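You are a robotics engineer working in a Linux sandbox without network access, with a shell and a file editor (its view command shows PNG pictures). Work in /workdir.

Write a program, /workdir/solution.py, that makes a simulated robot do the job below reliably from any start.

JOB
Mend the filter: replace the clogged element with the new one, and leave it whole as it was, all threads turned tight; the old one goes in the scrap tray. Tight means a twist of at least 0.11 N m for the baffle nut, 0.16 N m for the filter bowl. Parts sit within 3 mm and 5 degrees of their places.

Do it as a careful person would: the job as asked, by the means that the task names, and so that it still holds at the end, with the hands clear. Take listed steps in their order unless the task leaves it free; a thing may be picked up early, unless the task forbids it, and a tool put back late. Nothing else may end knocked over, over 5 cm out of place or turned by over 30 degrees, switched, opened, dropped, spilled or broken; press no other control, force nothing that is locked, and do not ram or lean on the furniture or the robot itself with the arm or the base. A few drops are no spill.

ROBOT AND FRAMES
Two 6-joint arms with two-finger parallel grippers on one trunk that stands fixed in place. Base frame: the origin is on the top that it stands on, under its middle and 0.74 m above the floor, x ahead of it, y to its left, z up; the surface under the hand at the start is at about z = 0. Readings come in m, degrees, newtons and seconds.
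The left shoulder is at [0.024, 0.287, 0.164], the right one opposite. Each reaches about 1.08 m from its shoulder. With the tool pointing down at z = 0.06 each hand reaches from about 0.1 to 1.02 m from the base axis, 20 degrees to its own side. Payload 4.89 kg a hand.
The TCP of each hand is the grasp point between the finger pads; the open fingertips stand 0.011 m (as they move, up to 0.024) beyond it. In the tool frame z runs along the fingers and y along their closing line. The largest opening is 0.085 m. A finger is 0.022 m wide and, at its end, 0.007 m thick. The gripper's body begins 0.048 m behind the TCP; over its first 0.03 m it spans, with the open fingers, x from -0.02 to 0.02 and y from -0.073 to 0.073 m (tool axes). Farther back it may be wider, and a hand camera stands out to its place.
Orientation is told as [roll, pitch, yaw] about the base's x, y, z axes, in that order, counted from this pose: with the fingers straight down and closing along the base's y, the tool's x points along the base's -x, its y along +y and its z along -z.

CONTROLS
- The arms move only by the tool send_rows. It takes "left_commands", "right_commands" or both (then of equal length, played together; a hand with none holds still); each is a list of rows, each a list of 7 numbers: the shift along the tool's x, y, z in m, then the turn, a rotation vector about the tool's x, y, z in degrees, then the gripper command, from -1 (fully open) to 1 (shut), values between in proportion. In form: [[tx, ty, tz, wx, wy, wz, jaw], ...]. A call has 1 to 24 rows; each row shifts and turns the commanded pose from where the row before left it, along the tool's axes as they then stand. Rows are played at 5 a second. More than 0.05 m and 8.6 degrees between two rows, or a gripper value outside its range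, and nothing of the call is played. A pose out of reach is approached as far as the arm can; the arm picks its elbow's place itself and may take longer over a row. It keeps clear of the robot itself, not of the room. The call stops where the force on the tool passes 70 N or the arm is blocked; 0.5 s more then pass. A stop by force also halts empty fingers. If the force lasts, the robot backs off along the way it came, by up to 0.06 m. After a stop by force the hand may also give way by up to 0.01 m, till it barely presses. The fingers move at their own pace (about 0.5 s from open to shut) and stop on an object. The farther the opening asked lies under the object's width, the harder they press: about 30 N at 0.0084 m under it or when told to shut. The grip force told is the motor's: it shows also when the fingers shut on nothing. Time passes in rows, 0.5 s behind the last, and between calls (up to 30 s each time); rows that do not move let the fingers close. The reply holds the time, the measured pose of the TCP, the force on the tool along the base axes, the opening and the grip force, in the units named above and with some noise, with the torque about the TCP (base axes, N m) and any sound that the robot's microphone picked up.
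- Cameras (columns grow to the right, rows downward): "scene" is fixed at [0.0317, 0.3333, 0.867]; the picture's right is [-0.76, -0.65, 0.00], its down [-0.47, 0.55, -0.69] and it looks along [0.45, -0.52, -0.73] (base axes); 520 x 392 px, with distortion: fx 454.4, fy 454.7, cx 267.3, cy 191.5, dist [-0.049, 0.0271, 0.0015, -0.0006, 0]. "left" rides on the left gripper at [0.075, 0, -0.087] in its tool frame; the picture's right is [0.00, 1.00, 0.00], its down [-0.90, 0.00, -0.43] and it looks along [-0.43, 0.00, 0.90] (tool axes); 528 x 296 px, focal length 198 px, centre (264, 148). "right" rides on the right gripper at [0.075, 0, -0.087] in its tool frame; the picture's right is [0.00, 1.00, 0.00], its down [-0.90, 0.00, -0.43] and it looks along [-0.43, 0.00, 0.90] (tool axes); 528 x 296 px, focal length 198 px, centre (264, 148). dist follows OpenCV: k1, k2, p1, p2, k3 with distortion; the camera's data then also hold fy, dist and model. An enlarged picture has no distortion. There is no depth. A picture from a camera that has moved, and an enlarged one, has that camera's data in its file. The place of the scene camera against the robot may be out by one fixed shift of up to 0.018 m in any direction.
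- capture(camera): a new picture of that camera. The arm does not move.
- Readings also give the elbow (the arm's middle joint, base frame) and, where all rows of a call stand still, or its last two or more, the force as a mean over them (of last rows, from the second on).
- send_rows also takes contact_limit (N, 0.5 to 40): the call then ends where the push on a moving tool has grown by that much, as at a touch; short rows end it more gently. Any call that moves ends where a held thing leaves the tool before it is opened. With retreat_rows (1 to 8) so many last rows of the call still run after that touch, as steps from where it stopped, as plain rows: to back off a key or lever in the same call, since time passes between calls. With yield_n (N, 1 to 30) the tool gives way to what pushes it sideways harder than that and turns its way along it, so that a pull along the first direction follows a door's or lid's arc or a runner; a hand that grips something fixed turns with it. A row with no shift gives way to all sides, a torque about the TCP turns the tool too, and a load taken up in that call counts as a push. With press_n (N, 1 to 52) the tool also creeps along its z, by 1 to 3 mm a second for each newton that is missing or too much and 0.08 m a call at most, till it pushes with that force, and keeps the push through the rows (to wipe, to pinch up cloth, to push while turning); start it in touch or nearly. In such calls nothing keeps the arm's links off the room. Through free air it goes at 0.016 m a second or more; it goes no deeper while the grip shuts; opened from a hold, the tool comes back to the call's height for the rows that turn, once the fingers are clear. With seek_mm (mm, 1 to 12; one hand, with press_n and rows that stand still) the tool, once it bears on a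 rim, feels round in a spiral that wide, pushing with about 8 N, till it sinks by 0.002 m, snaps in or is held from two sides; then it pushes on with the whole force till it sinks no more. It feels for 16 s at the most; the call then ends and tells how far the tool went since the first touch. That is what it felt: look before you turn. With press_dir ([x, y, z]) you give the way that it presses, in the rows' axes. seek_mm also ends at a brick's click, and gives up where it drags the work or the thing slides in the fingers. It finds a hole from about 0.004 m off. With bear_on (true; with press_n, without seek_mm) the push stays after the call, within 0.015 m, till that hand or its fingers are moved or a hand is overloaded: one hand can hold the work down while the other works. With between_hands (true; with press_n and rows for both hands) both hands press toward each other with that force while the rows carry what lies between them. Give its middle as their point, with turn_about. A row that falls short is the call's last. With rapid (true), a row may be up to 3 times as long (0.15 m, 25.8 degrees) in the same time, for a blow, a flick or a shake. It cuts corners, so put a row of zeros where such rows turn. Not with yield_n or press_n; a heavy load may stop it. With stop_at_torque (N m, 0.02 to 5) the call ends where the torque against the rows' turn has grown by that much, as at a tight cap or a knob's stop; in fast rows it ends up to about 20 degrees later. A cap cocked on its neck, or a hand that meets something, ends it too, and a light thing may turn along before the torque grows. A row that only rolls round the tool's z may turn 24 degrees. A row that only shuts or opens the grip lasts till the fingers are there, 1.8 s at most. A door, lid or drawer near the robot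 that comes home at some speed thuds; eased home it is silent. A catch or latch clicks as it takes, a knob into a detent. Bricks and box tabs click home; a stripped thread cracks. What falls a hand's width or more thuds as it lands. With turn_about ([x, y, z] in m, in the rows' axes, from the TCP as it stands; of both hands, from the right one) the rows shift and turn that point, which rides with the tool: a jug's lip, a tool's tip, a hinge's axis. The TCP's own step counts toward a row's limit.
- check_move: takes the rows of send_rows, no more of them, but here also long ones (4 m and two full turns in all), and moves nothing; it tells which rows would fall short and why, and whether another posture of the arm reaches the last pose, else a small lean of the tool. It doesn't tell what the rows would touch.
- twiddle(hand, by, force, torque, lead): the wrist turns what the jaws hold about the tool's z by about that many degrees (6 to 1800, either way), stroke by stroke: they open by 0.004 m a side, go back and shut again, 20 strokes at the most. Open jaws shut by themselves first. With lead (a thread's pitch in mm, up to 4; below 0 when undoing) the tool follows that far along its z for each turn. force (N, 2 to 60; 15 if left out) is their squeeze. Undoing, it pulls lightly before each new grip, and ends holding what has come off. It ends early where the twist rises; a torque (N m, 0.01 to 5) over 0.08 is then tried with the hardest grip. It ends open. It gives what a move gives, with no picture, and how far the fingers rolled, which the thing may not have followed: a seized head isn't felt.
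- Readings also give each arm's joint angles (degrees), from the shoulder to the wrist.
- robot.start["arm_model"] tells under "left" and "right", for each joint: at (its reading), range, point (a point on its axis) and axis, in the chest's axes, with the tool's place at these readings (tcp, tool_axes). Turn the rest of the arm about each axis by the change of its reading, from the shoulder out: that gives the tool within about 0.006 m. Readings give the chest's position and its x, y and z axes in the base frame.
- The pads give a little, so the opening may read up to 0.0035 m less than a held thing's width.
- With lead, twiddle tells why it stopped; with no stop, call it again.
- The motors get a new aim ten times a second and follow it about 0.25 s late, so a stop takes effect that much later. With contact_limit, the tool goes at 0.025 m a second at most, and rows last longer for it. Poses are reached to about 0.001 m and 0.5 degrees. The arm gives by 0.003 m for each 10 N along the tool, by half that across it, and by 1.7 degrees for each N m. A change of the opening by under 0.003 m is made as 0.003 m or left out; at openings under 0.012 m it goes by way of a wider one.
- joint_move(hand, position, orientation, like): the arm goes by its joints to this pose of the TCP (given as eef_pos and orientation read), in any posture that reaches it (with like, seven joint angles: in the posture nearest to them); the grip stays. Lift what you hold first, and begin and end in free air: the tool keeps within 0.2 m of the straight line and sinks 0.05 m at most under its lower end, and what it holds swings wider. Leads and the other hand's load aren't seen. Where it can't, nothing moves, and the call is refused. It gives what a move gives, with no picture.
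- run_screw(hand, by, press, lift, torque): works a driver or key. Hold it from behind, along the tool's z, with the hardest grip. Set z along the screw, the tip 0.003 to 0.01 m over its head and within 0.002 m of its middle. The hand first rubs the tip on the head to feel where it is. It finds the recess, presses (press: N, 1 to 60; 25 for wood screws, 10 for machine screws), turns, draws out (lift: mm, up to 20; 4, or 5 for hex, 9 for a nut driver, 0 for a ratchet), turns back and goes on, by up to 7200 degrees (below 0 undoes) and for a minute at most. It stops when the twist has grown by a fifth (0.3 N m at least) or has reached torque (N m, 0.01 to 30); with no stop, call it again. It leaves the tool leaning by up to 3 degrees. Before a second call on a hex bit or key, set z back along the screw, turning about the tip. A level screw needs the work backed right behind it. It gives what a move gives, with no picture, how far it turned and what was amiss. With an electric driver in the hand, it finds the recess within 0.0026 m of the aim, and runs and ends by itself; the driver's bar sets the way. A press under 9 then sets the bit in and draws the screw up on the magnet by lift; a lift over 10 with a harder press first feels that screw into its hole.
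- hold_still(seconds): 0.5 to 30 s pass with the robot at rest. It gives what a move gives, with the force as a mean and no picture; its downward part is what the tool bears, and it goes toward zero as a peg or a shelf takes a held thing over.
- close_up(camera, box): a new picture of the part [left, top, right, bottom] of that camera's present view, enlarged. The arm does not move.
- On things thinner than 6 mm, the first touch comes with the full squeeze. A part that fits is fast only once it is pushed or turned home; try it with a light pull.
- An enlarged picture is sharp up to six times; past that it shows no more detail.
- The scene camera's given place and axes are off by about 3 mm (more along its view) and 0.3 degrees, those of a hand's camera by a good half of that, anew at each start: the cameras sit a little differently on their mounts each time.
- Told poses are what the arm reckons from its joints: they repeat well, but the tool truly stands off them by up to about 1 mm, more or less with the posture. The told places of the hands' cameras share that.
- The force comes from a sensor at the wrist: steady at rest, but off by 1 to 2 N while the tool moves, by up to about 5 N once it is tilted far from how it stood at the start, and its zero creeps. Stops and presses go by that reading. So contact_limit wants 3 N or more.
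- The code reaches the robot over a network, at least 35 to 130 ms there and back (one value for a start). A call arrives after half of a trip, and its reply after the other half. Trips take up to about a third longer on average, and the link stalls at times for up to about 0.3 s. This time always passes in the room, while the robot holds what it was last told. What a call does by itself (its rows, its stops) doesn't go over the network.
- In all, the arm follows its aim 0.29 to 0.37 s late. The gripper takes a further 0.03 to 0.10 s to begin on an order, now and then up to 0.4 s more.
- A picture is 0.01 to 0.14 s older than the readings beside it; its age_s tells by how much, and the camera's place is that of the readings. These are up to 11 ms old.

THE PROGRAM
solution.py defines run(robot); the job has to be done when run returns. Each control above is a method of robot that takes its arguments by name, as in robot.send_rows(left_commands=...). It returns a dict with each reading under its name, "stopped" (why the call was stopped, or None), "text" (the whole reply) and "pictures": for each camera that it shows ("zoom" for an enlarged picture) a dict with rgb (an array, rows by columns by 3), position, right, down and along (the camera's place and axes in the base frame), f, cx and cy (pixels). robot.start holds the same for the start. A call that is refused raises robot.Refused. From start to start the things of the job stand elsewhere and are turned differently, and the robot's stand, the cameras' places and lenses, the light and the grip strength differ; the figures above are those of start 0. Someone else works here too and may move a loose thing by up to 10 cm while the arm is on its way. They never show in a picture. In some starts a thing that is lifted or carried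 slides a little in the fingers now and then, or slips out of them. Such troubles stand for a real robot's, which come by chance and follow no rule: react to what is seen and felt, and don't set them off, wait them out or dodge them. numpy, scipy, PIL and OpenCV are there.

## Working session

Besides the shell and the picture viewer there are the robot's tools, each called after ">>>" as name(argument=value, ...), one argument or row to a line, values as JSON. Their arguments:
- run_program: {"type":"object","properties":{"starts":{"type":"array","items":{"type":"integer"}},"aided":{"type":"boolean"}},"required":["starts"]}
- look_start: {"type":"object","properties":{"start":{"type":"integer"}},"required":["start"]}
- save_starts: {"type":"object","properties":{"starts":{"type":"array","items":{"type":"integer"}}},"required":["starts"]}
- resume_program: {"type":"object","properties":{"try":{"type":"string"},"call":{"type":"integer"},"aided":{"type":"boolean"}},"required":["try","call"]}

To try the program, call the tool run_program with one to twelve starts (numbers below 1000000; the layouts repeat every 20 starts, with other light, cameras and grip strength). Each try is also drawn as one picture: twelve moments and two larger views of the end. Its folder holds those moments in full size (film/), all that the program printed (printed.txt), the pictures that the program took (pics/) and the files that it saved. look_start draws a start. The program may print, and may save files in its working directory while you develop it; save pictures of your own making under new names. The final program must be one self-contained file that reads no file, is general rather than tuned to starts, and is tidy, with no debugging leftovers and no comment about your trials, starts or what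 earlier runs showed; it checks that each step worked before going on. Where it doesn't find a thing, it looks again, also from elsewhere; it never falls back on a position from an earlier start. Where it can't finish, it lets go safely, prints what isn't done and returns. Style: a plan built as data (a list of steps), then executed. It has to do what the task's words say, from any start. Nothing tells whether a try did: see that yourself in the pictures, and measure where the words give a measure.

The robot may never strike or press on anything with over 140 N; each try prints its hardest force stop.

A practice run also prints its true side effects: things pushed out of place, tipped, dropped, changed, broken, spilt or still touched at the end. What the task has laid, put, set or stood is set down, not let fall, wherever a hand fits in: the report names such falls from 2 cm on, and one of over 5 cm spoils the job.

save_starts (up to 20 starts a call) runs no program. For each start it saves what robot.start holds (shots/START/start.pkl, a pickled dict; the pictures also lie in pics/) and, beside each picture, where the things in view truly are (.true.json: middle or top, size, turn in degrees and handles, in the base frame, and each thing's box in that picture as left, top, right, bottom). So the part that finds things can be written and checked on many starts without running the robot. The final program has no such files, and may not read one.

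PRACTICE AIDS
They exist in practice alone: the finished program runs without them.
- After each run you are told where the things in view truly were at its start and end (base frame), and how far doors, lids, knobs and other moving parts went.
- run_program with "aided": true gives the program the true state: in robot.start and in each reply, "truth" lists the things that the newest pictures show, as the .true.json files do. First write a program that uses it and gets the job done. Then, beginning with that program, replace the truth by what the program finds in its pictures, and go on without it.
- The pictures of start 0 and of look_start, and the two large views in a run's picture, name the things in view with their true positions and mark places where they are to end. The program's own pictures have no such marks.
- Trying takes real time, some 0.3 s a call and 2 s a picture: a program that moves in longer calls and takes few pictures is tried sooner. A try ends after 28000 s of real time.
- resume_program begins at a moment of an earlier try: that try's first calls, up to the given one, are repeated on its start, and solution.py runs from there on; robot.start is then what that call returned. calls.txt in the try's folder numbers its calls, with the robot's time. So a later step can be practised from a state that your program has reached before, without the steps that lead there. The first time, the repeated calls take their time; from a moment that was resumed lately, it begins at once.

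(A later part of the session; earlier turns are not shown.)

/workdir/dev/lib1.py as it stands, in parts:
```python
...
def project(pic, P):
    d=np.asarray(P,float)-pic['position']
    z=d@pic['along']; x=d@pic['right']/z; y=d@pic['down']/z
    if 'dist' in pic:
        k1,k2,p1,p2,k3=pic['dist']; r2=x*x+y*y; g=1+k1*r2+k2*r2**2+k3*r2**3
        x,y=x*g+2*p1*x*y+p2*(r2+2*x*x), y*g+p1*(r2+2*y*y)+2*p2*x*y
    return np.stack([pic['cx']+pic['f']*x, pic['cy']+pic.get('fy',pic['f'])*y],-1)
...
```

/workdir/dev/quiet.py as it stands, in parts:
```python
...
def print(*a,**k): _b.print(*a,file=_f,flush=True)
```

>>> run_program(
  starts=[30,31,32,33,34,35,36,37,38,39],
  aided=true,
)

```text
start 30: the program ran to its end; ended at 144 s after 129 calls; force stops 0; side effects: none; picture: runs/013_start30/film.png
truly, at the start (base frame, m): new element middle [0.28, -0.129, 0.018], turned 62.0 degrees; filter bowl middle [0.298, -0.05, 0.081], turned -90.0 degrees; bowl guard middle [0.298, -0.05, 0.065], turned -90.0 degrees; filter leaflet middle [0.487, -0.018, 0.133], turned -92.0 degrees; pallet leaflet middle [0.577, -0.5, 0.133], turned -90.0 degrees; pallet plate middle [0.268, -0.3, 0.022], turned -86.0 degrees
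truly, at the end (base frame, m): new element middle [0.28, -0.129, 0.018], turned 62.0 degrees; filter bowl middle [0.298, -0.05, 0.081], turned -90.0 degrees; bowl guard middle [0.298, -0.05, 0.066], turned -85.0 degrees; pallet plate middle [0.268, -0.3, 0.022], turned -86.0 degrees; filter leaflet middle [0.487, -0.018, 0.133], turned -92.0 degrees; scrap tray middle [0.134, 0.066, 0.015], turned -101.0 degrees

start 31: the program ran to its end; ended at 148 s after 129 calls; force stops 0; side effects: none; picture: runs/013_start31/film.png
truly, at the start (base frame, m): new element middle [0.238, -0.071, 0.018], turned 97.0 degrees; filter bowl middle [0.348, 0.0, 0.081], turned -90.0 degrees; bowl guard middle [0.348, 0.0, 0.065], turned -90.0 degrees; scrap tray top [0.381, 0.191, 0.004], turned -87.0 degrees; filter leaflet middle [0.577, 0.05, 0.133], turned -81.0 degrees; pallet leaflet middle [0.627, -0.45, 0.133], turned -90.0 degrees; pallet plate middle [0.318, -0.25, 0.022], turned -86.0 degrees; scrap tray middle [0.381, 0.191, 0.015], turned -87.0 degrees
truly, at the end (base frame, m): new element middle [0.239, -0.072, 0.018], turned 98.0 degrees; filter bowl middle [0.348, 0.0, 0.081], turned -90.0 degrees; bowl guard middle [0.348, 0.0, 0.066], turned -90.0 degrees; scrap tray top [0.381, 0.191, 0.004], turned -87.0 degrees; pallet plate middle [0.318, -0.25, 0.022], turned -86.0 degrees; scrap tray middle [0.381, 0.191, 0.015], turned -87.0 degrees; filter leaflet middle [0.577, 0.05, 0.133], turned -81.0 degrees

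start 32: the program ran to its end; ended at 142 s after 129 calls; force stops 0; side effects: none; picture: runs/013_start32/film.png
truly, at the start (base frame, m): new element middle [0.235, -0.092, 0.018], turned 55.0 degrees; filter bowl middle [0.348, 0.0, 0.081], turned -90.0 degrees; bowl guard middle [0.348, 0.0, 0.065], turned -90.0 degrees; scrap tray top [0.259, 0.171, 0.004], turned -102.0 degrees; filter leaflet middle [0.577, 0.102, 0.133], turned -89.0 degrees; pallet leaflet middle [0.627, -0.45, 0.133], turned -90.0 degrees; pallet plate middle [0.318, -0.25, 0.022], turned -86.0 degrees
truly, at the end (base frame, m): new element middle [0.235, -0.092, 0.018], turned 55.0 degrees; filter bowl middle [0.348, 0.0, 0.081], turned -90.0 degrees; bowl guard middle [0.348, 0.0, 0.066], turned -90.0 degrees; pallet plate middle [0.318, -0.25, 0.022], turned -86.0 degrees; scrap tray middle [0.259, 0.171, 0.015], turned -102.0 degrees; filter leaflet middle [0.577, 0.102, 0.133], turned -89.0 degrees

start 33: the program ran to its end; ended at 144 s after 123 calls; force stops 0; side effects: none; picture: runs/013_start33/film.png
truly, at the start (base frame, m): new element middle [0.277, -0.137, 0.018], turned 135.0 degrees; filter bowl middle [0.298, -0.05, 0.081], turned -90.0 degrees; bowl guard middle [0.298, -0.05, 0.065], turned -90.0 degrees; scrap tray top [0.267, 0.105, 0.004], turned -109.0 degrees; filter leaflet middle [0.499, 0.076, 0.133], turned -95.0 degrees; pallet leaflet middle [0.577, -0.5, 0.133], turned -90.0 degrees; pallet plate middle [0.268, -0.3, 0.022], turned -86.0 degrees; scrap tray middle [0.267, 0.105, 0.015], turned -109.0 degrees; pallet foot middle [0.198, -0.46, 0.021], turned -90.0 degrees
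truly, at the end (base frame, m): new element middle [0.272, -0.202, 0.018], turned 90.0 degrees; filter bowl middle [0.298, -0.05, 0.081], turned -90.0 degrees; bowl guard middle [0.298, -0.05, 0.066], turned -90.0 degrees; scrap tray top [0.267, 0.105, 0.004], turned -109.0 degrees; pallet plate middle [0.268, -0.3, 0.022], turned -86.0 degrees; pallet foot middle [0.198, -0.46, 0.021], turned -90.0 degrees; scrap tray middle [0.267, 0.105, 0.015], turned -109.0 degrees; filter leaflet middle [0.499, 0.076, 0.133], turned -95.0 degrees; pallet foot middle [0.198, -0.54, 0.021], turned -90.0 degrees; pallet leaflet middle [0.577, -0.5, 0.133], turned -90.0 degrees

start 34: the program ran to its end; ended at 147 s after 129 calls; force stops 0; side effects: none; picture: runs/013_start34/film.png
truly, at the start (base frame, m): new element middle [0.235, -0.14, 0.018], turned -164.0 degrees; filter bowl middle [0.298, 0.0, 0.081], turned -90.0 degrees; bowl guard middle [0.298, 0.0, 0.065], turned -90.0 degrees; scrap tray top [0.188, 0.131, 0.004], turned -129.0 degrees; filter leaflet middle [0.525, 0.113, 0.133], turned -75.0 degrees; pallet leaflet middle [0.577, -0.45, 0.133], turned -90.0 degrees; pallet plate middle [0.268, -0.25, 0.022], turned -86.0 degrees
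truly, at the end (base frame, m): new element middle [0.234, -0.139, 0.018], turned -162.0 degrees; filter bowl middle [0.298, 0.0, 0.081], turned -90.0 degrees; bowl guard middle [0.298, 0.0, 0.066], turned -90.0 degrees; scrap tray top [0.188, 0.131, 0.004], turned -129.0 degrees; pallet plate middle [0.268, -0.25, 0.022], turned -86.0 degrees; scrap tray middle [0.188, 0.131, 0.015], turned -129.0 degrees; filter leaflet middle [0.525, 0.113, 0.133], turned -75.0 degrees

start 35: the program ran to its end; ended at 147 s after 129 calls; force stops 0; side effects: none; picture: runs/013_start35/film.png
truly, at the start (base frame, m): new element middle [0.391, -0.227, 0.018], turned 39.0 degrees; filter bowl middle [0.348, -0.15, 0.081], turned -90.0 degrees; bowl guard middle [0.348, -0.15, 0.065], turned -90.0 degrees; scrap tray top [0.181, -0.114, 0.004], turned 64.0 degrees; filter leaflet middle [0.633, -0.07, 0.133], turned -91.0 degrees; pallet leaflet middle [0.626, -0.6, 0.133], turned -90.0 degrees; pallet foot middle [0.248, -0.56, 0.021], turned -90.0 degrees; pallet foot middle [0.248, -0.64, 0.021], turned -90.0 degrees; pallet plate middle [0.318, -0.4, 0.022], turned -86.0 degrees; pad holder middle [0.358, -0.79, 0.007], turned -90.0 degrees; rest pad middle [0.336, -0.832, 0.016], turned -90.0 degrees
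truly, at the end (base frame, m): new element middle [0.391, -0.227, 0.018], turned 42.0 degrees; filter bowl middle [0.348, -0.15, 0.081], turned -90.0 degrees; bowl guard middle [0.348, -0.15, 0.066], turned -90.0 degrees; scrap tray top [0.181, -0.114, 0.004], turned 64.0 degrees; pallet plate middle [0.318, -0.4, 0.022], turned -86.0 degrees; filter leaflet middle [0.633, -0.07, 0.133], turned -91.0 degrees; scrap tray middle [0.181, -0.114, 0.015], turned 64.0 degrees; pallet foot middle [0.248, -0.56, 0.021], turned -90.0 degrees

start 36: the program ran to its end; ended at 146 s after 129 calls; force stops 0; side effects: none; picture: runs/013_start36/film.png
truly, at the start (base frame, m): new element middle [0.195, -0.09, 0.018], turned 132.0 degrees; filter bowl middle [0.298, -0.1, 0.081], turned -90.0 degrees; bowl guard middle [0.298, -0.1, 0.065], turned -90.0 degrees; scrap tray top [0.198, 0.086, 0.004], turned -88.0 degrees; pallet leaflet middle [0.577, -0.55, 0.133], turned -90.0 degrees; filter leaflet middle [0.55, 0.023, 0.133], turned -92.0 degrees; pallet plate middle [0.268, -0.35, 0.022], turned -86.0 degrees; pallet foot middle [0.198, -0.51, 0.021], turned -90.0 degrees; pallet foot middle [0.198, -0.59, 0.021], turned -90.0 degrees
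truly, at the end (base frame, m): new element middle [0.194, -0.091, 0.018], turned 131.0 degrees; filter bowl middle [0.298, -0.1, 0.081], turned -90.0 degrees; bowl guard middle [0.298, -0.1, 0.066], turned -90.0 degrees; scrap tray top [0.198, 0.086, 0.004], turned -88.0 degrees; scrap tray middle [0.198, 0.086, 0.015], turned -88.0 degrees; pallet plate middle [0.268, -0.35, 0.022], turned -86.0 degrees; filter leaflet middle [0.55, 0.023, 0.133], turned -92.0 degrees

start 37: the program ran to its end; ended at 142 s after 123 calls; force stops 0; side effects: none; picture: runs/013_start37/film.png
truly, at the start (base frame, m): new element middle [0.216, -0.192, 0.018], turned -71.0 degrees; filter bowl middle [0.248, -0.1, 0.081], turned -90.0 degrees; bowl guard middle [0.248, -0.1, 0.065], turned -90.0 degrees; scrap tray top [0.103, -0.17, 0.004], turned 92.0 degrees; filter leaflet middle [0.47, -0.089, 0.133], turned -100.0 degrees; pallet leaflet middle [0.526, -0.55, 0.133], turned -90.0 degrees; pallet plate middle [0.218, -0.35, 0.022], turned -86.0 degrees; pallet foot middle [0.148, -0.59, 0.021], turned -90.0 degrees; pad holder middle [0.258, -0.74, 0.007], turned -90.0 degrees
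truly, at the end (base frame, m): new element middle [0.293, -0.244, 0.018], turned -79.0 degrees; filter bowl middle [0.248, -0.1, 0.081], turned -90.0 degrees; bowl guard middle [0.248, -0.1, 0.066], turned -90.0 degrees; scrap tray top [0.103, -0.17, 0.004], turned 92.0 degrees; pallet plate middle [0.218, -0.35, 0.022], turned -86.0 degrees; filter leaflet middle [0.47, -0.089, 0.133], turned -100.0 degrees; scrap tray middle [0.103, -0.17, 0.015], turned 92.0 degrees; pallet foot middle [0.148, -0.51, 0.021], turned -90.0 degrees; pallet leaflet middle [0.526, -0.55, 0.133], turned -90.0 degrees; pallet foot middle [0.148, -0.59, 0.021], turned -90.0 degrees

start 38: the program ran to its end; ended at 145 s after 129 calls; force stops 0; side effects: none; picture: runs/013_start38/film.png
truly, at the start (base frame, m): filter bowl middle [0.298, -0.05, 0.081], turned -90.0 degrees; bowl guard middle [0.298, -0.05, 0.065], turned -90.0 degrees; scrap tray top [0.307, 0.105, 0.004], turned -61.0 degrees; pallet leaflet middle [0.577, -0.5, 0.133], turned -90.0 degrees; filter leaflet middle [0.532, -0.039, 0.133], turned -98.0 degrees; scrap tray middle [0.307, 0.105, 0.015], turned -61.0 degrees
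truly, at the end (base frame, m): new element middle [0.218, -0.152, 0.018], turned -14.0 degrees; filter bowl middle [0.298, -0.05, 0.081], turned -90.0 degrees; bowl guard middle [0.298, -0.05, 0.066], turned -90.0 degrees; scrap tray top [0.307, 0.105, 0.004], turned -61.0 degrees; pallet plate middle [0.268, -0.3, 0.022], turned -86.0 degrees; scrap tray middle [0.307, 0.105, 0.015], turned -61.0 degrees; filter leaflet middle [0.532, -0.039, 0.133], turned -98.0 degrees; pallet foot middle [0.198, -0.46, 0.021], turned -90.0 degrees; pallet foot middle [0.198, -0.54, 0.021], turned -90.0 degrees

start 39: the program ran to its end; ended at 158 s after 129 calls; force stops 0; side effects: none; picture: runs/013_start39/film.png
truly, at the start (base frame, m): new element middle [0.212, 0.021, 0.018], turned 83.0 degrees; filter bowl middle [0.348, 0.0, 0.081], turned -90.0 degrees; bowl guard middle [0.348, 0.0, 0.065], turned -90.0 degrees; scrap tray top [0.309, 0.18, 0.004], turned -58.0 degrees; filter leaflet middle [0.552, 0.029, 0.133], turned -91.0 degrees; pallet plate middle [0.318, -0.25, 0.022], turned -86.0 degrees; scrap tray middle [0.309, 0.18, 0.015], turned -58.0 degrees; pallet leaflet middle [0.627, -0.45, 0.133], turned -90.0 degrees
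truly, at the end (base frame, m): new element middle [0.212, 0.021, 0.018], turned 83.0 degrees; filter bowl middle [0.348, 0.0, 0.081], turned -90.0 degrees; bowl guard middle [0.348, 0.0, 0.066], turned -90.0 degrees; scrap tray top [0.309, 0.18, 0.004], turned -58.0 degrees; scrap tray middle [0.309, 0.18, 0.015], turned -58.0 degrees; pallet plate middle [0.318, -0.25, 0.022], turned -86.0 degrees; filter leaflet middle [0.552, 0.029, 0.133], turned -91.0 degrees
```

```bash
cd /workdir; for s in 30 31 32 33 34 35 36 37 38 39; do echo == $s; grep -A1 -E "STOP|sound|short" runs/013_start$s/trace.txt | cut -c1-200; done; python3 - <<'EOF'
import pickle,glob,numpy as np
for d in sorted(glob.glob('/workdir/runs/01[23]_start*')):
    L=pickle.load(open(d+'/log.pkl','rb')); base=None; out=[]
    for e in L:
        n={'g':'bowl guard','e':'new element'}.get(e['tag'][0])
        if not n: continue
        t=[t for t in e['truth'] if t['name']==n]
        if not t: continue
        t=t[0]; rel=(np.array(t['centre'])-e['p'])*1000
        k=e['tag'][2:]
        if k=='grip': base=rel; 
        if k=='grip' and np.hypot(*rel[:2])>3: out.append((e['tag'],'moved',rel.round(0)))
        if k in('lift','carry','back') and e['opening']>0.02 and (np.abs(rel-base).max()>1.9 or t['tilt']>1): out.append((e['tag'],(rel-base).round(1),t['tilt']))
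    print(d[-7:],out)
EOF
```

```text
== 30
== 31
== 32
== 33
== 34
== 35
== 36
== 37
== 38
== 39
start20 []
start21 []
start22 []
start23 [('e grip', 'moved', array([-79.,   1., -22.]))]
start24 [('e grip', 'moved', array([-82., -18., -22.]))]
start25 []
start26 []
start27 []
start28 []
start29 []
start30 []
start31 []
start32 []
start33 [('e grip', 'moved', array([ -3., -65., -22.]))]
start34 []
start35 []
start36 []
start37 [('e grip', 'moved', array([ 79., -51., -22.]))]
start38 []
start39 []
```

```bash
cd /workdir; cat > dev/data.py <<'EOF'
import pickle,glob,numpy as np,cv2
def load(pat): return [(d.split('_start')[-1],pickle.load(open(d+'/log.pkl','rb'))) for d in sorted(glob.glob('/workdir/runs/'+pat))]
def sheet(ims,cols,path='/tmp/a.png',labels=None,sc=1):
    ims=[cv2.resize(np.ascontiguousarray(i),None,fx=sc,fy=sc,interpolation=cv2.INTER_AREA if sc<1 else cv2.INTER_CUBIC) for i in ims]
    h=max(i.shape[0] for i in ims); w=max(i.shape[1] for i in ims)
    W=np.zeros((h*((len(ims)+cols-1)//cols),w*cols,3),np.uint8)
    for k,i in enumerate(ims):
        if i.ndim==2: i=np.dstack([i]*3)
        W[k//cols*h:k//cols*h+i.shape[0],k%cols*w:k%cols*w+i.shape[1]]=i
        if labels: cv2.putText(W,str(labels[k]),(k%cols*w+3,k//cols*h+13),0,0.45,(255,255,0),1)
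    cv2.imwrite(path,W[...,::-1])
EOF
cd dev; python3 -c "
from data import *
D=load('01[23]_start*')
sheet([L[2]['pic']['rgb'] for s,L in D],4,labels=[s for s,L in D],sc=0.95)
"
```

```text
(no output)
```

View /tmp/a.png

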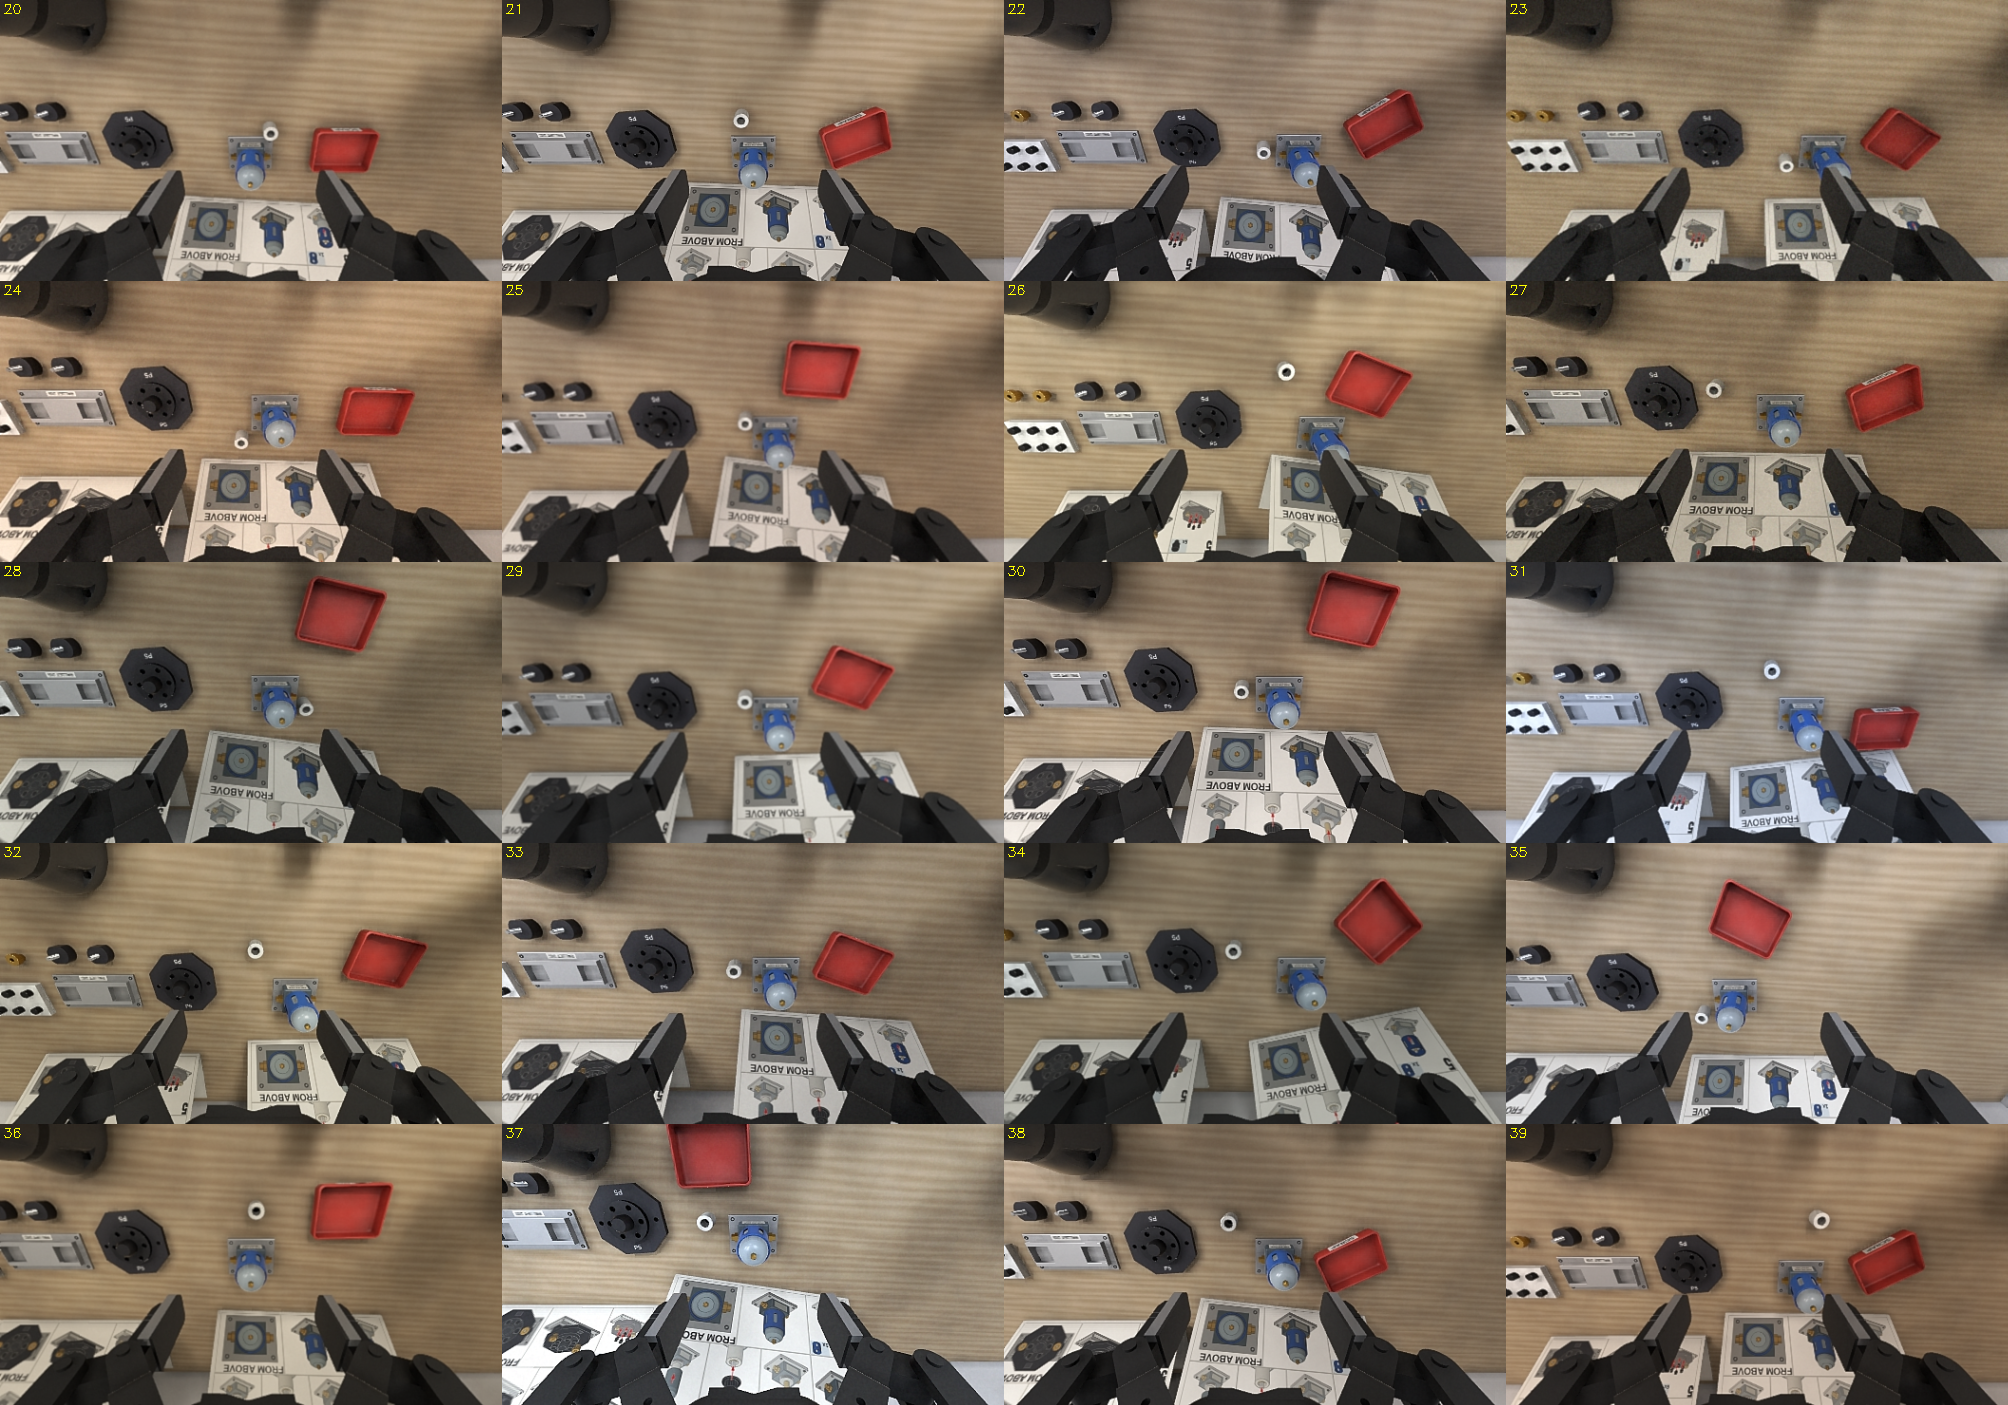

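```bash
cd /workdir/dev; cat > t1.py <<'EOF'
from data import *
from lib1 import project
D=load('01[23]_start*')
def lg(rgb): return np.log(cv2.GaussianBlur(rgb.astype(np.float32),(0,0),0.8)+8)
def at(L,pic,P):
    uv=project(pic,np.array(P)).astype(np.float32).reshape(1,-1,2)
    return np.median(cv2.remap(L,uv[...,0],uv[...,1],cv2.INTER_LINEAR)[0],0)
def ch(v): return np.array([v[0]-v[1],v[2]-v[1],v[1]])
for s,Lg in D:
    T={t['name']:np.array(t['centre']) for e in Lg[:5] for t in e['truth'] if 'centre' in t}
    ws=[]
    for e in Lg[1:8:2]:
        L=lg(e['pic']['rgb']); c=np.stack([L[...,0]-L[...,1],L[...,2]-L[...,1],L[...,1]],-1)
        ws.append(np.median(c[:150].reshape(-1,3),0))
    e=Lg[2]; pic=e['pic']; L=lg(pic['rgb']); c=np.stack([L[...,0]-L[...,1],L[...,2]-L[...,1],L[...,1]],-1)
    w=np.median(c[:150].reshape(-1,3),0); sd=np.median(abs(c[:100,130:]-w).reshape(-1,3),0)*1.48
    a=np.linspace(0,6.28,20); ring=np.c_[np.cos(a),np.sin(a),0*a]
    el=ch(at(L,pic,T['new element']+[0,0,0.018]+0.012*ring))-w
    ho=ch(at(L,pic,T['new element']+[0,0,0.018]+0.003*ring))-w
    g=ch(at(L,pic,T['bowl guard']+0.0285*ring[8:13]+[0,0,0.02]))-w
    tr=ch(at(L,pic,T['scrap tray']*[1,1,0]+0.02*ring))-w
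    pl=ch(at(L,pic,T['pallet plate']*[1,1,0]+0.05*ring+[0,0,0.01]))-w
    bo=ch(at(L,pic,T['filter bowl']+[0,0,0.03]+0.015*ring))-w
    f=lambda v:' '.join(f'{x:5.2f}' for x in v)
    print(s,'w',f(w),'var',f(np.ptp(ws,axis=0)),'sd',f(sd[:2]),'el',f(el),'ho',f(ho[2:]),'g',f(g),'tr',f(tr),'pl',f(pl),'bo',f(bo))
EOF
python3 t1.py
```

```text
20 w  0.15 -0.22  4.90 var  0.01  0.01  0.10 sd  0.01  0.01 el -0.11  0.17  0.47 ho -0.64 g -0.38  0.70 -0.41 tr  0.88  0.10 -0.72 pl -0.11  0.25 -0.90 bo -0.18  0.23  0.19
21 w  0.13 -0.19  4.94 var  0.01  0.02  0.10 sd  0.01  0.01 el -0.11  0.16  0.37 ho -0.50 g -0.54  0.70 -0.50 tr  0.87  0.09 -0.74 pl -0.11  0.25 -0.93 bo -0.14  0.22  0.12
22 w  0.13 -0.15  4.87 var  0.00  0.01  0.26 sd  0.01  0.01 el -0.03  0.07  0.08 ho -0.06 g -0.49  0.63 -0.37 tr  0.84  0.09 -0.79 pl -0.12  0.25 -0.94 bo -0.15  0.14  0.18
23 w  0.13 -0.22  4.88 var  0.01  0.01  0.24 sd  0.01  0.01 el -0.09  0.12  0.36 ho -0.02 g -0.47  0.71 -0.45 tr  0.85  0.10 -0.87 pl -0.10  0.25 -0.97 bo -0.13  0.18 -0.51
24 w  0.19 -0.25  4.91 var  0.01  0.01  0.10 sd  0.01  0.01 el -0.09  0.15  0.35 ho -0.25 g -0.50  0.67 -0.36 tr  0.84  0.09 -0.71 pl -0.10  0.23 -0.83 bo -0.18  0.23  0.23
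25 w  0.17 -0.20  4.87 var  0.01  0.01  0.12 sd  0.02  0.01 el -0.11  0.16  0.38 ho -0.26 g -0.46  0.70 -0.48 tr  0.78  0.12 -0.52 pl -0.12  0.26 -0.92 bo -0.17  0.22  0.23
26 w  0.13 -0.23  4.97 var  0.02  0.01  0.17 sd  0.01  0.01 el -0.11  0.17  0.37 ho -0.52 g -0.49  0.72 -0.50 tr  0.84  0.09 -0.67 pl -0.12  0.25 -0.95 bo -0.12  0.18 -0.75
27 w  0.15 -0.25  4.79 var  0.01  0.01  0.14 sd  0.02  0.02 el -0.10  0.17  0.46 ho -0.47 g -0.48  0.63 -0.38 tr  0.88  0.08 -0.69 pl -0.10  0.26 -0.83 bo -0.19  0.23  0.26
28 w  0.11 -0.20  4.73 var  0.00  0.00  0.13 sd  0.02  0.02 el -0.12  0.15  0.37 ho -0.37 g -0.51  0.67 -0.35 tr  0.74  0.12 -0.47 pl -0.12  0.27 -0.85 bo -0.19  0.23  0.27
29 w  0.11 -0.18  4.87 var  0.00  0.01  0.10 sd  0.01  0.01 el -0.11  0.17  0.43 ho -0.27 g -0.50  0.71 -0.35 tr  0.82  0.10 -0.59 pl -0.10  0.25 -1.03 bo -0.18  0.22  0.27
30 w  0.13 -0.18  4.80 var  0.02  0.01  0.10 sd  0.02  0.02 el -0.10  0.14  0.42 ho -0.43 g -0.52  0.71 -0.32 tr  0.73  0.12 -0.44 pl -0.11  0.25 -0.73 bo -0.19  0.23  0.34
31 w  0.05 -0.07  5.00 var  0.00  0.01  0.23 sd  0.01  0.01 el -0.10  0.13  0.41 ho -0.48 g -0.53  0.69 -0.44 tr  0.86  0.10 -0.88 pl -0.11  0.25 -0.93 bo -0.15  0.21  0.15
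32 w  0.13 -0.24  4.94 var  0.01  0.02  0.23 sd  0.01  0.02 el -0.11  0.16  0.48 ho -0.55 g -0.57  0.63 -0.34 tr  0.84  0.09 -0.74 pl -0.11  0.25 -1.06 bo -0.18  0.23  0.26
33 w  0.11 -0.17  4.83 var  0.01  0.01  0.06 sd  0.01  0.01 el -0.10  0.15  0.37 ho -0.56 g -0.50  0.66 -0.35 tr  0.86  0.09 -0.67 pl -0.11  0.24 -0.78 bo -0.18  0.22  0.22
34 w  0.10 -0.19  4.72 var  0.01  0.01  0.23 sd  0.01  0.01 el -0.11  0.15  0.31 ho -0.30 g -0.50  0.62 -0.33 tr  0.84  0.10 -0.57 pl -0.12  0.24 -0.90 bo -0.16  0.21  0.27
35 w  0.10 -0.13  5.04 var  0.00  0.01  0.08 sd  0.01  0.02 el -0.11  0.14  0.32 ho -0.44 g -0.52  0.66 -0.48 tr  0.75  0.12 -0.61 pl -0.12  0.24 -0.95 bo -0.14  0.19  0.12
36 w  0.16 -0.25  4.82 var  0.00  0.01  0.08 sd  0.02  0.01 el -0.12  0.17  0.49 ho -1.11 g -0.32  0.65 -0.36 tr  0.80  0.11 -0.54 pl -0.11  0.26 -0.85 bo -0.19  0.23  0.24
37 w  0.08 -0.13  4.97 var  0.00  0.00  0.06 sd  0.02  0.02 el -0.09  0.14  0.51 ho -0.76 g -0.41  0.66 -0.34 tr  0.76  0.12 -0.64 pl -0.12  0.24 -0.74 bo -0.19  0.22  0.29
38 w  0.14 -0.19  4.76 var  0.01  0.01  0.15 sd  0.01  0.01 el -0.12  0.16  0.52 ho -1.37 g -0.52  0.71 -0.27 tr  0.91  0.09 -0.73 pl -0.12  0.25 -0.70 bo -0.19  0.22  0.29
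39 w  0.18 -0.23  4.81 var  0.01  0.01  0.11 sd  0.01  0.01 el -0.12  0.17  0.52 ho -0.48 g -0.56  0.65 -0.40 tr  0.86  0.09 -0.85 pl -0.11  0.25 -0.94 bo -0.19  0.23  0.18
```

```bash
cd /workdir; ls; ls dev; cat dev/lib1.py; cat dev/quiet.py; cat dev/data.py; cat dev/mont.py
```

```text
dev
pics
runs
shots
solution.py
start0
data.py
e1.py
e10.py
e2.py
e3.py
e4.py
e5.py
e6.py
e7.py
e8.py
e9.py
lib0.py
lib1.py
mont.py
quiet.py
t1.py
import numpy as np, cv2, pickle
from scipy.spatial.transform import Rotation as Rot
np.set_printoptions(legacy="1.25", suppress=True, linewidth=200, precision=4)
R0 = np.diag([-1.0, 1.0, -1.0])
def rot_of(rpy):
    return Rot.from_euler('xyz', rpy, degrees=True).as_matrix() @ R0
def rpy_of(R):
    return Rot.from_matrix(R @ R0.T).as_euler('xyz', degrees=True)
class Hand:
    def __init__(s, robot, name):
        s.robot=robot; s.name=name; s.take(robot.start); s.sync(); s.jaw=max(-1,min(1,1-2*s.opening/0.085))
        if robot.start[name+'_grasp_force']>5: s.jaw=min(1,1-2*(s.opening-0.007)/0.085)
    def sync(s): s.cp=s.p.copy(); s.ca=s.a.copy()
    def take(s, r):
        s.r=r
        s.p=np.array(r[s.name+'_eef_pos']); s.a=np.array(r[s.name+'_orientation'],float); s.R=rot_of(s.a)
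        j=r[s.name+'_joint angles']; y=(j[0]-j[6])*(1 if s.name=='right' else -1)
        s.a[2]+=360*round((y-s.a[2])/360)
        s.opening=r[s.name+'_opening']; s.force=np.array(r[s.name+'_force']); s.torque=np.array(r[s.name+'_wrist_torque'])
        return r
    def send(s, rows, **kw):
        r=s.robot.send_rows(**{s.name+'_commands':[[float(v) for v in row] for row in rows]}, **kw)
        s.jaw=rows[-1][6]
        return s.take(r)
    def go(s, p=None, a=None, step=0.04, turn=8.0, jaw=None, tail=0, **kw):
        p=s.cp if p is None else np.array(p,float); a=s.ca if a is None else (np.array([0,0,a],float) if np.isscalar(a) else np.array(a,float))
        jaw=s.jaw if jaw is None else jaw
        n=int(max(1,np.ceil(np.linalg.norm(p-s.cp)/step),np.ceil(np.linalg.norm(a-s.ca)/turn)))
        rows=[]
        for i in range(n):
            Ra=rot_of(s.ca+(a-s.ca)*i/n); Rb=rot_of(s.ca+(a-s.ca)*(i+1)/n)
            rows.append([*(Ra.T@(p-s.cp)/n),*Rot.from_matrix(Ra.T@Rb).as_rotvec(degrees=True),jaw])
        rows+=[[0]*6+[jaw]]*tail
        for i in range(0,len(rows),24):
            r=s.send(rows[i:i+24], **kw)
            if r['stopped']: s.sync(); return r
        s.cp=p.copy(); s.ca=a.copy()
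        if 'press_n' in kw or 'yield_n' in kw: s.sync()
        return r
    def grip(s, width, n=1):
        j=max(-1,min(1,1-2*width/0.085))
        return s.send([[0,0,0,0,0,0,j]]*n)
    def still(s,t=0.5): return s.take(s.robot.hold_still(seconds=t))
    def twiddle(s,**kw):
        r=s.take(s.robot.twiddle(hand=s.name,**kw)); s.sync()
        s.jaw=max(-1,min(1,1-2*s.opening/0.085)) if r[s.name+'_grasp_force']<5 else min(1,1-2*(s.opening-0.007)/0.085)
        print('twiddle',kw,r['stopped'],brief(r)); return r
    def show(s, tag=''):
        print(f"{tag:8s} t {s.r['t']:.1f} p",s.p,'a',s.a,'err',np.round((s.p-s.cp)*1000,1),np.round(s.a-s.ca,1),'op',s.opening,'F',s.force,'T',s.torque,'gf',s.r[s.name+'_grasp_force'],(s.r['stopped'] or '')[:60], [l for l in s.r['text'].split('\n') if 'sound' in l or 'heard' in l] or '')
def project(pic, P):
    d=np.asarray(P,float)-pic['position']
    z=d@pic['along']; x=d@pic['right']/z; y=d@pic['down']/z
    if 'dist' in pic:
        k1,k2,p1,p2,k3=pic['dist']; r2=x*x+y*y; g=1+k1*r2+k2*r2**2+k3*r2**3
        x,y=x*g+2*p1*x*y+p2*(r2+2*x*x), y*g+p1*(r2+2*y*y)+2*p2*x*y
    return np.stack([pic['cx']+pic['f']*x, pic['cy']+pic.get('fy',pic['f'])*y],-1)
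def zoom_at(robot, cam, pic, P, half):
    u,v=project(pic,P); H,W=pic['rgb'].shape[:2]
    box=[int(max(0,u-half*W/H)),int(max(0,v-half)),int(min(W,u+half*W/H)),int(min(H,v+half))]
    return robot.close_up(camera=cam, box=box)
def thing(r,name):
    for t in r.get('truth',[]):
        if t['name']==name and 'centre' in t: return t
def brief(r):
    return [l for l in r['text'].split('\n') if not l.startswith(('left_','chest','right_elbow'))]
def tr(r):
    print('   TRUTH',[(t['name'],t['centre'],t['yaw'],t['tilt'],t['foot_top_z']) for t in r.get('truth',[]) if 'leaflet' not in t['name'] and 'pallet' not in t['name'] and 'tray' not in t['name']])
def trn(r,*names):
    print('   TRUTH',[(t['name'],t['centre'],t['yaw'],t['tilt'],t['foot_top_z']) for t in r.get('truth',[]) if t['name'] in names and 'centre' in t])
import builtins as _b
_f=open('trace.txt','w')
def print(*a,**k): _b.print(*a,file=_f,flush=True)
import pickle,glob,numpy as np,cv2
def load(pat): return [(d.split('_start')[-1],pickle.load(open(d+'/log.pkl','rb'))) for d in sorted(glob.glob('/workdir/runs/'+pat))]
def sheet(ims,cols,path='/tmp/a.png',labels=None,sc=1):
    ims=[cv2.resize(np.ascontiguousarray(i),None,fx=sc,fy=sc,interpolation=cv2.INTER_AREA if sc<1 else cv2.INTER_CUBIC) for i in ims]
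    h=max(i.shape[0] for i in ims); w=max(i.shape[1] for i in ims)
    W=np.zeros((h*((len(ims)+cols-1)//cols),w*cols,3),np.uint8)
    for k,i in enumerate(ims):
        if i.ndim==2: i=np.dstack([i]*3)
        W[k//cols*h:k//cols*h+i.shape[0],k%cols*w:k%cols*w+i.shape[1]]=i
        if labels: cv2.putText(W,str(labels[k]),(k%cols*w+3,k//cols*h+13),0,0.45,(255,255,0),1)
    cv2.imwrite(path,W[...,::-1])
import sys
from PIL import Image, ImageDraw
out=sys.argv[1]; cols=int(sys.argv[2]); sc=float(sys.argv[3]); fs=sys.argv[4:]
ims=[Image.open(f).convert('RGB') for f in fs]
ims=[im.resize((int(im.width*sc),int(im.height*sc)),Image.LANCZOS) for im in ims]
w=max(i.width for i in ims); h=max(i.height for i in ims)
W=Image.new('RGB',(w*cols,h*((len(ims)+cols-1)//cols)))
for i,im in enumerate(ims):
    W.paste(im,((i%cols)*w,(i//cols)*h)); ImageDraw.Draw(W).text(((i%cols)*w+3,(i//cols)*h+3),'/'.join(fs[i].split('/')[-3:]).replace('/pics',''),fill=(255,255,0))
W.save(out)
```

```bash
cd /workdir; cat dev/e10.py; ls runs; ls runs/012_start20 runs/012_start20/pics | head -80; nproc; free -g
```

```text
import json
def run(robot):
    h=Hand(robot,'right'); l=Hand(robot,'left')
    known={}; log=[]
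    def snap(tag,P=None,half=50,n=None):
        r=robot.capture(camera='right'); pic=r['pictures']['right']
        for t in r['truth']:
            if 'centre' in t: known[t['name']]=t
        e=dict(tag=tag,pic=pic,truth=r['truth'],p=h.p,a=h.a,opening=h.opening)
        if P is not None: e['zoom']=zoom_at(robot,'right',pic,P,half)['pictures']['zoom']
        log.append(e)
        if n:
            t=thing(r,n)
            print(tag,h.r['t'],'op',h.opening,'rel',None if t is None else (np.round((np.array(t['centre'])-h.p)*1000,1),t['tilt'],t['yaw'],t['centre']))
    def go(*a,**k):
        r=h.go(*a,**k)
        if r['stopped'] and 'changed by' not in r['stopped']: print('   STOP',r['stopped'],h.p)
        s=[l for l in r['text'].split('\n') if 'sound' in l or 'short' in l]
        if s: print('   ',s)
    l.go([l.p[0],l.p[1],0.42],0); l.go([0.45,0.47,0.42],0)
    go([h.p[0],h.p[1],0.38],0); go([0.4,-0.15,0.38],0); snap('s0')
    go([0.33,-0.1,0.30],0); snap('s1')
    go([0.21,-0.1,0.30],0); snap('s2')
    go([0.22,0.08,0.30],0); snap('s3')
    go([0.33,0.08,0.30],0); snap('s4')
    F=np.array(known['filter bowl']['centre'])*[1,1,0]
    for y in (0,90,180,-90,0):
        go(F+[0,0,0.16],y); snap('F',F+[0,0,0.07],65)
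    for k in range(2):
        go(F+[0,0,0.084],0,step=0.01,contact_limit=8); h.grip(0.0); snap('g grip',n='bowl guard')
        go(F+[0,0,0.19],step=0.01); snap('g lift',n='bowl guard')
        if h.opening<0.05: break
        go(F+[-0.1,0.05,0.19]); snap('g carry',n='bowl guard')
        if h.opening<0.05: break
        go(F+[0,0,0.19]); snap('g back',n='bowl guard')
        if h.opening<0.05: break
        go(F+[0,0,0.08],step=0.004,contact_limit=6); snap('g set',n='bowl guard'); h.grip(0.085); go(F+[0,0,0.16])
    h.grip(0.085); go(h.cp*[1,1,0]+[0,0,0.2]); snap('g end',n='bowl guard')
    for k in range(3):
        E=np.array(known['new element']['centre'])*[1,1,0]
        d=F-E; y=np.degrees(np.arctan2(d[1],d[0])); y=y if y>-120 else y+360
        go(E+[0,0,0.2],y); snap('e over',E+[0,0,0.02],30,n='new element')
        E=np.array(known['new element']['centre'])*[1,1,0]
        if known['new element']['tilt']>10 and known['new element']['tilt']<170: break
        h.grip(0.05); go(E+[0,0,0.2]);go(E+[0,0,0.1]); snap('e near',E+[0,0,0.02],45,n='new element')
        go(E+[0,0,0.04],step=0.005,contact_limit=6); h.grip(0.0); snap('e grip',n='new element')
        go(E+[0,0,0.18],step=0.02); snap('e lift',n='new element')
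        if h.opening>0.02:
            go(F+[0,0,0.18]); snap('e carry',n='new element')
        if h.opening>0.02:
            go(E+[0,0,0.18]); go(E+[0,0,0.06]); go(E+[0,0,0.03],step=0.003,contact_limit=4); snap('e set',n='new element')
        h.grip(0.05); go(h.cp*[1,1,0]+[0,0,0.2]); h.grip(0.085); snap('e end',n='new element')
    pickle.dump(log,open('log.pkl','wb'))
002_start12
003_start12
004_start12
005_start12
006_start12
007_start12
008_start12
009_start12
010_start12
011_start12
012_start20
012_start21
012_start22
012_start23
012_start24
012_start25
012_start26
012_start27
012_start28
012_start29
013_start30
013_start31
013_start32
013_start33
013_start34
013_start35
013_start36
013_start37
013_start38
013_start39
runs/012_start20:
calls.txt
film
film.png
log.pkl
pics
printed.txt
solution.py

runs/012_start20/pics:
000_left.json
000_left.png
000_right.json
000_right.png
000_scene.json
000_scene.png
006_right.json
006_right.png
008_right.json
008_right.png
011_right.json
011_right.png
013_right.json
013_right.png
015_right.json
015_right.png
018_right.json
018_right.png
019_zoom.json
019_zoom.png
021_right.json
021_right.png
022_zoom.json
022_zoom.png
025_right.json
025_right.png
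026_zoom.json
026_zoom.png
030_right.json
030_right.png
031_zoom.json
031_zoom.png
034_right.json
034_right.png
035_zoom.json
035_zoom.png
039_right.json
039_right.png
041_right.json
041_right.png
043_right.json
043_right.png
046_right.json
046_right.png
050_right.json
050_right.png
056_right.json
056_right.png
059_right.json
059_right.png
061_right.json
061_right.png
063_right.json
063_right.png
067_right.json
067_right.png
073_right.json
073_right.png
075_right.json
075_right.png
076_zoom.json
076_zoom.png
081_right.json
081_right.png
082_zoom.json
082_zoom.png
086_right.json
086_right.png
088_right.json
088_right.png
2
               total        used        free      shared  buff/cache   available
Mem:               3           0           2           0           0           3
Swap:              0           0           0
```

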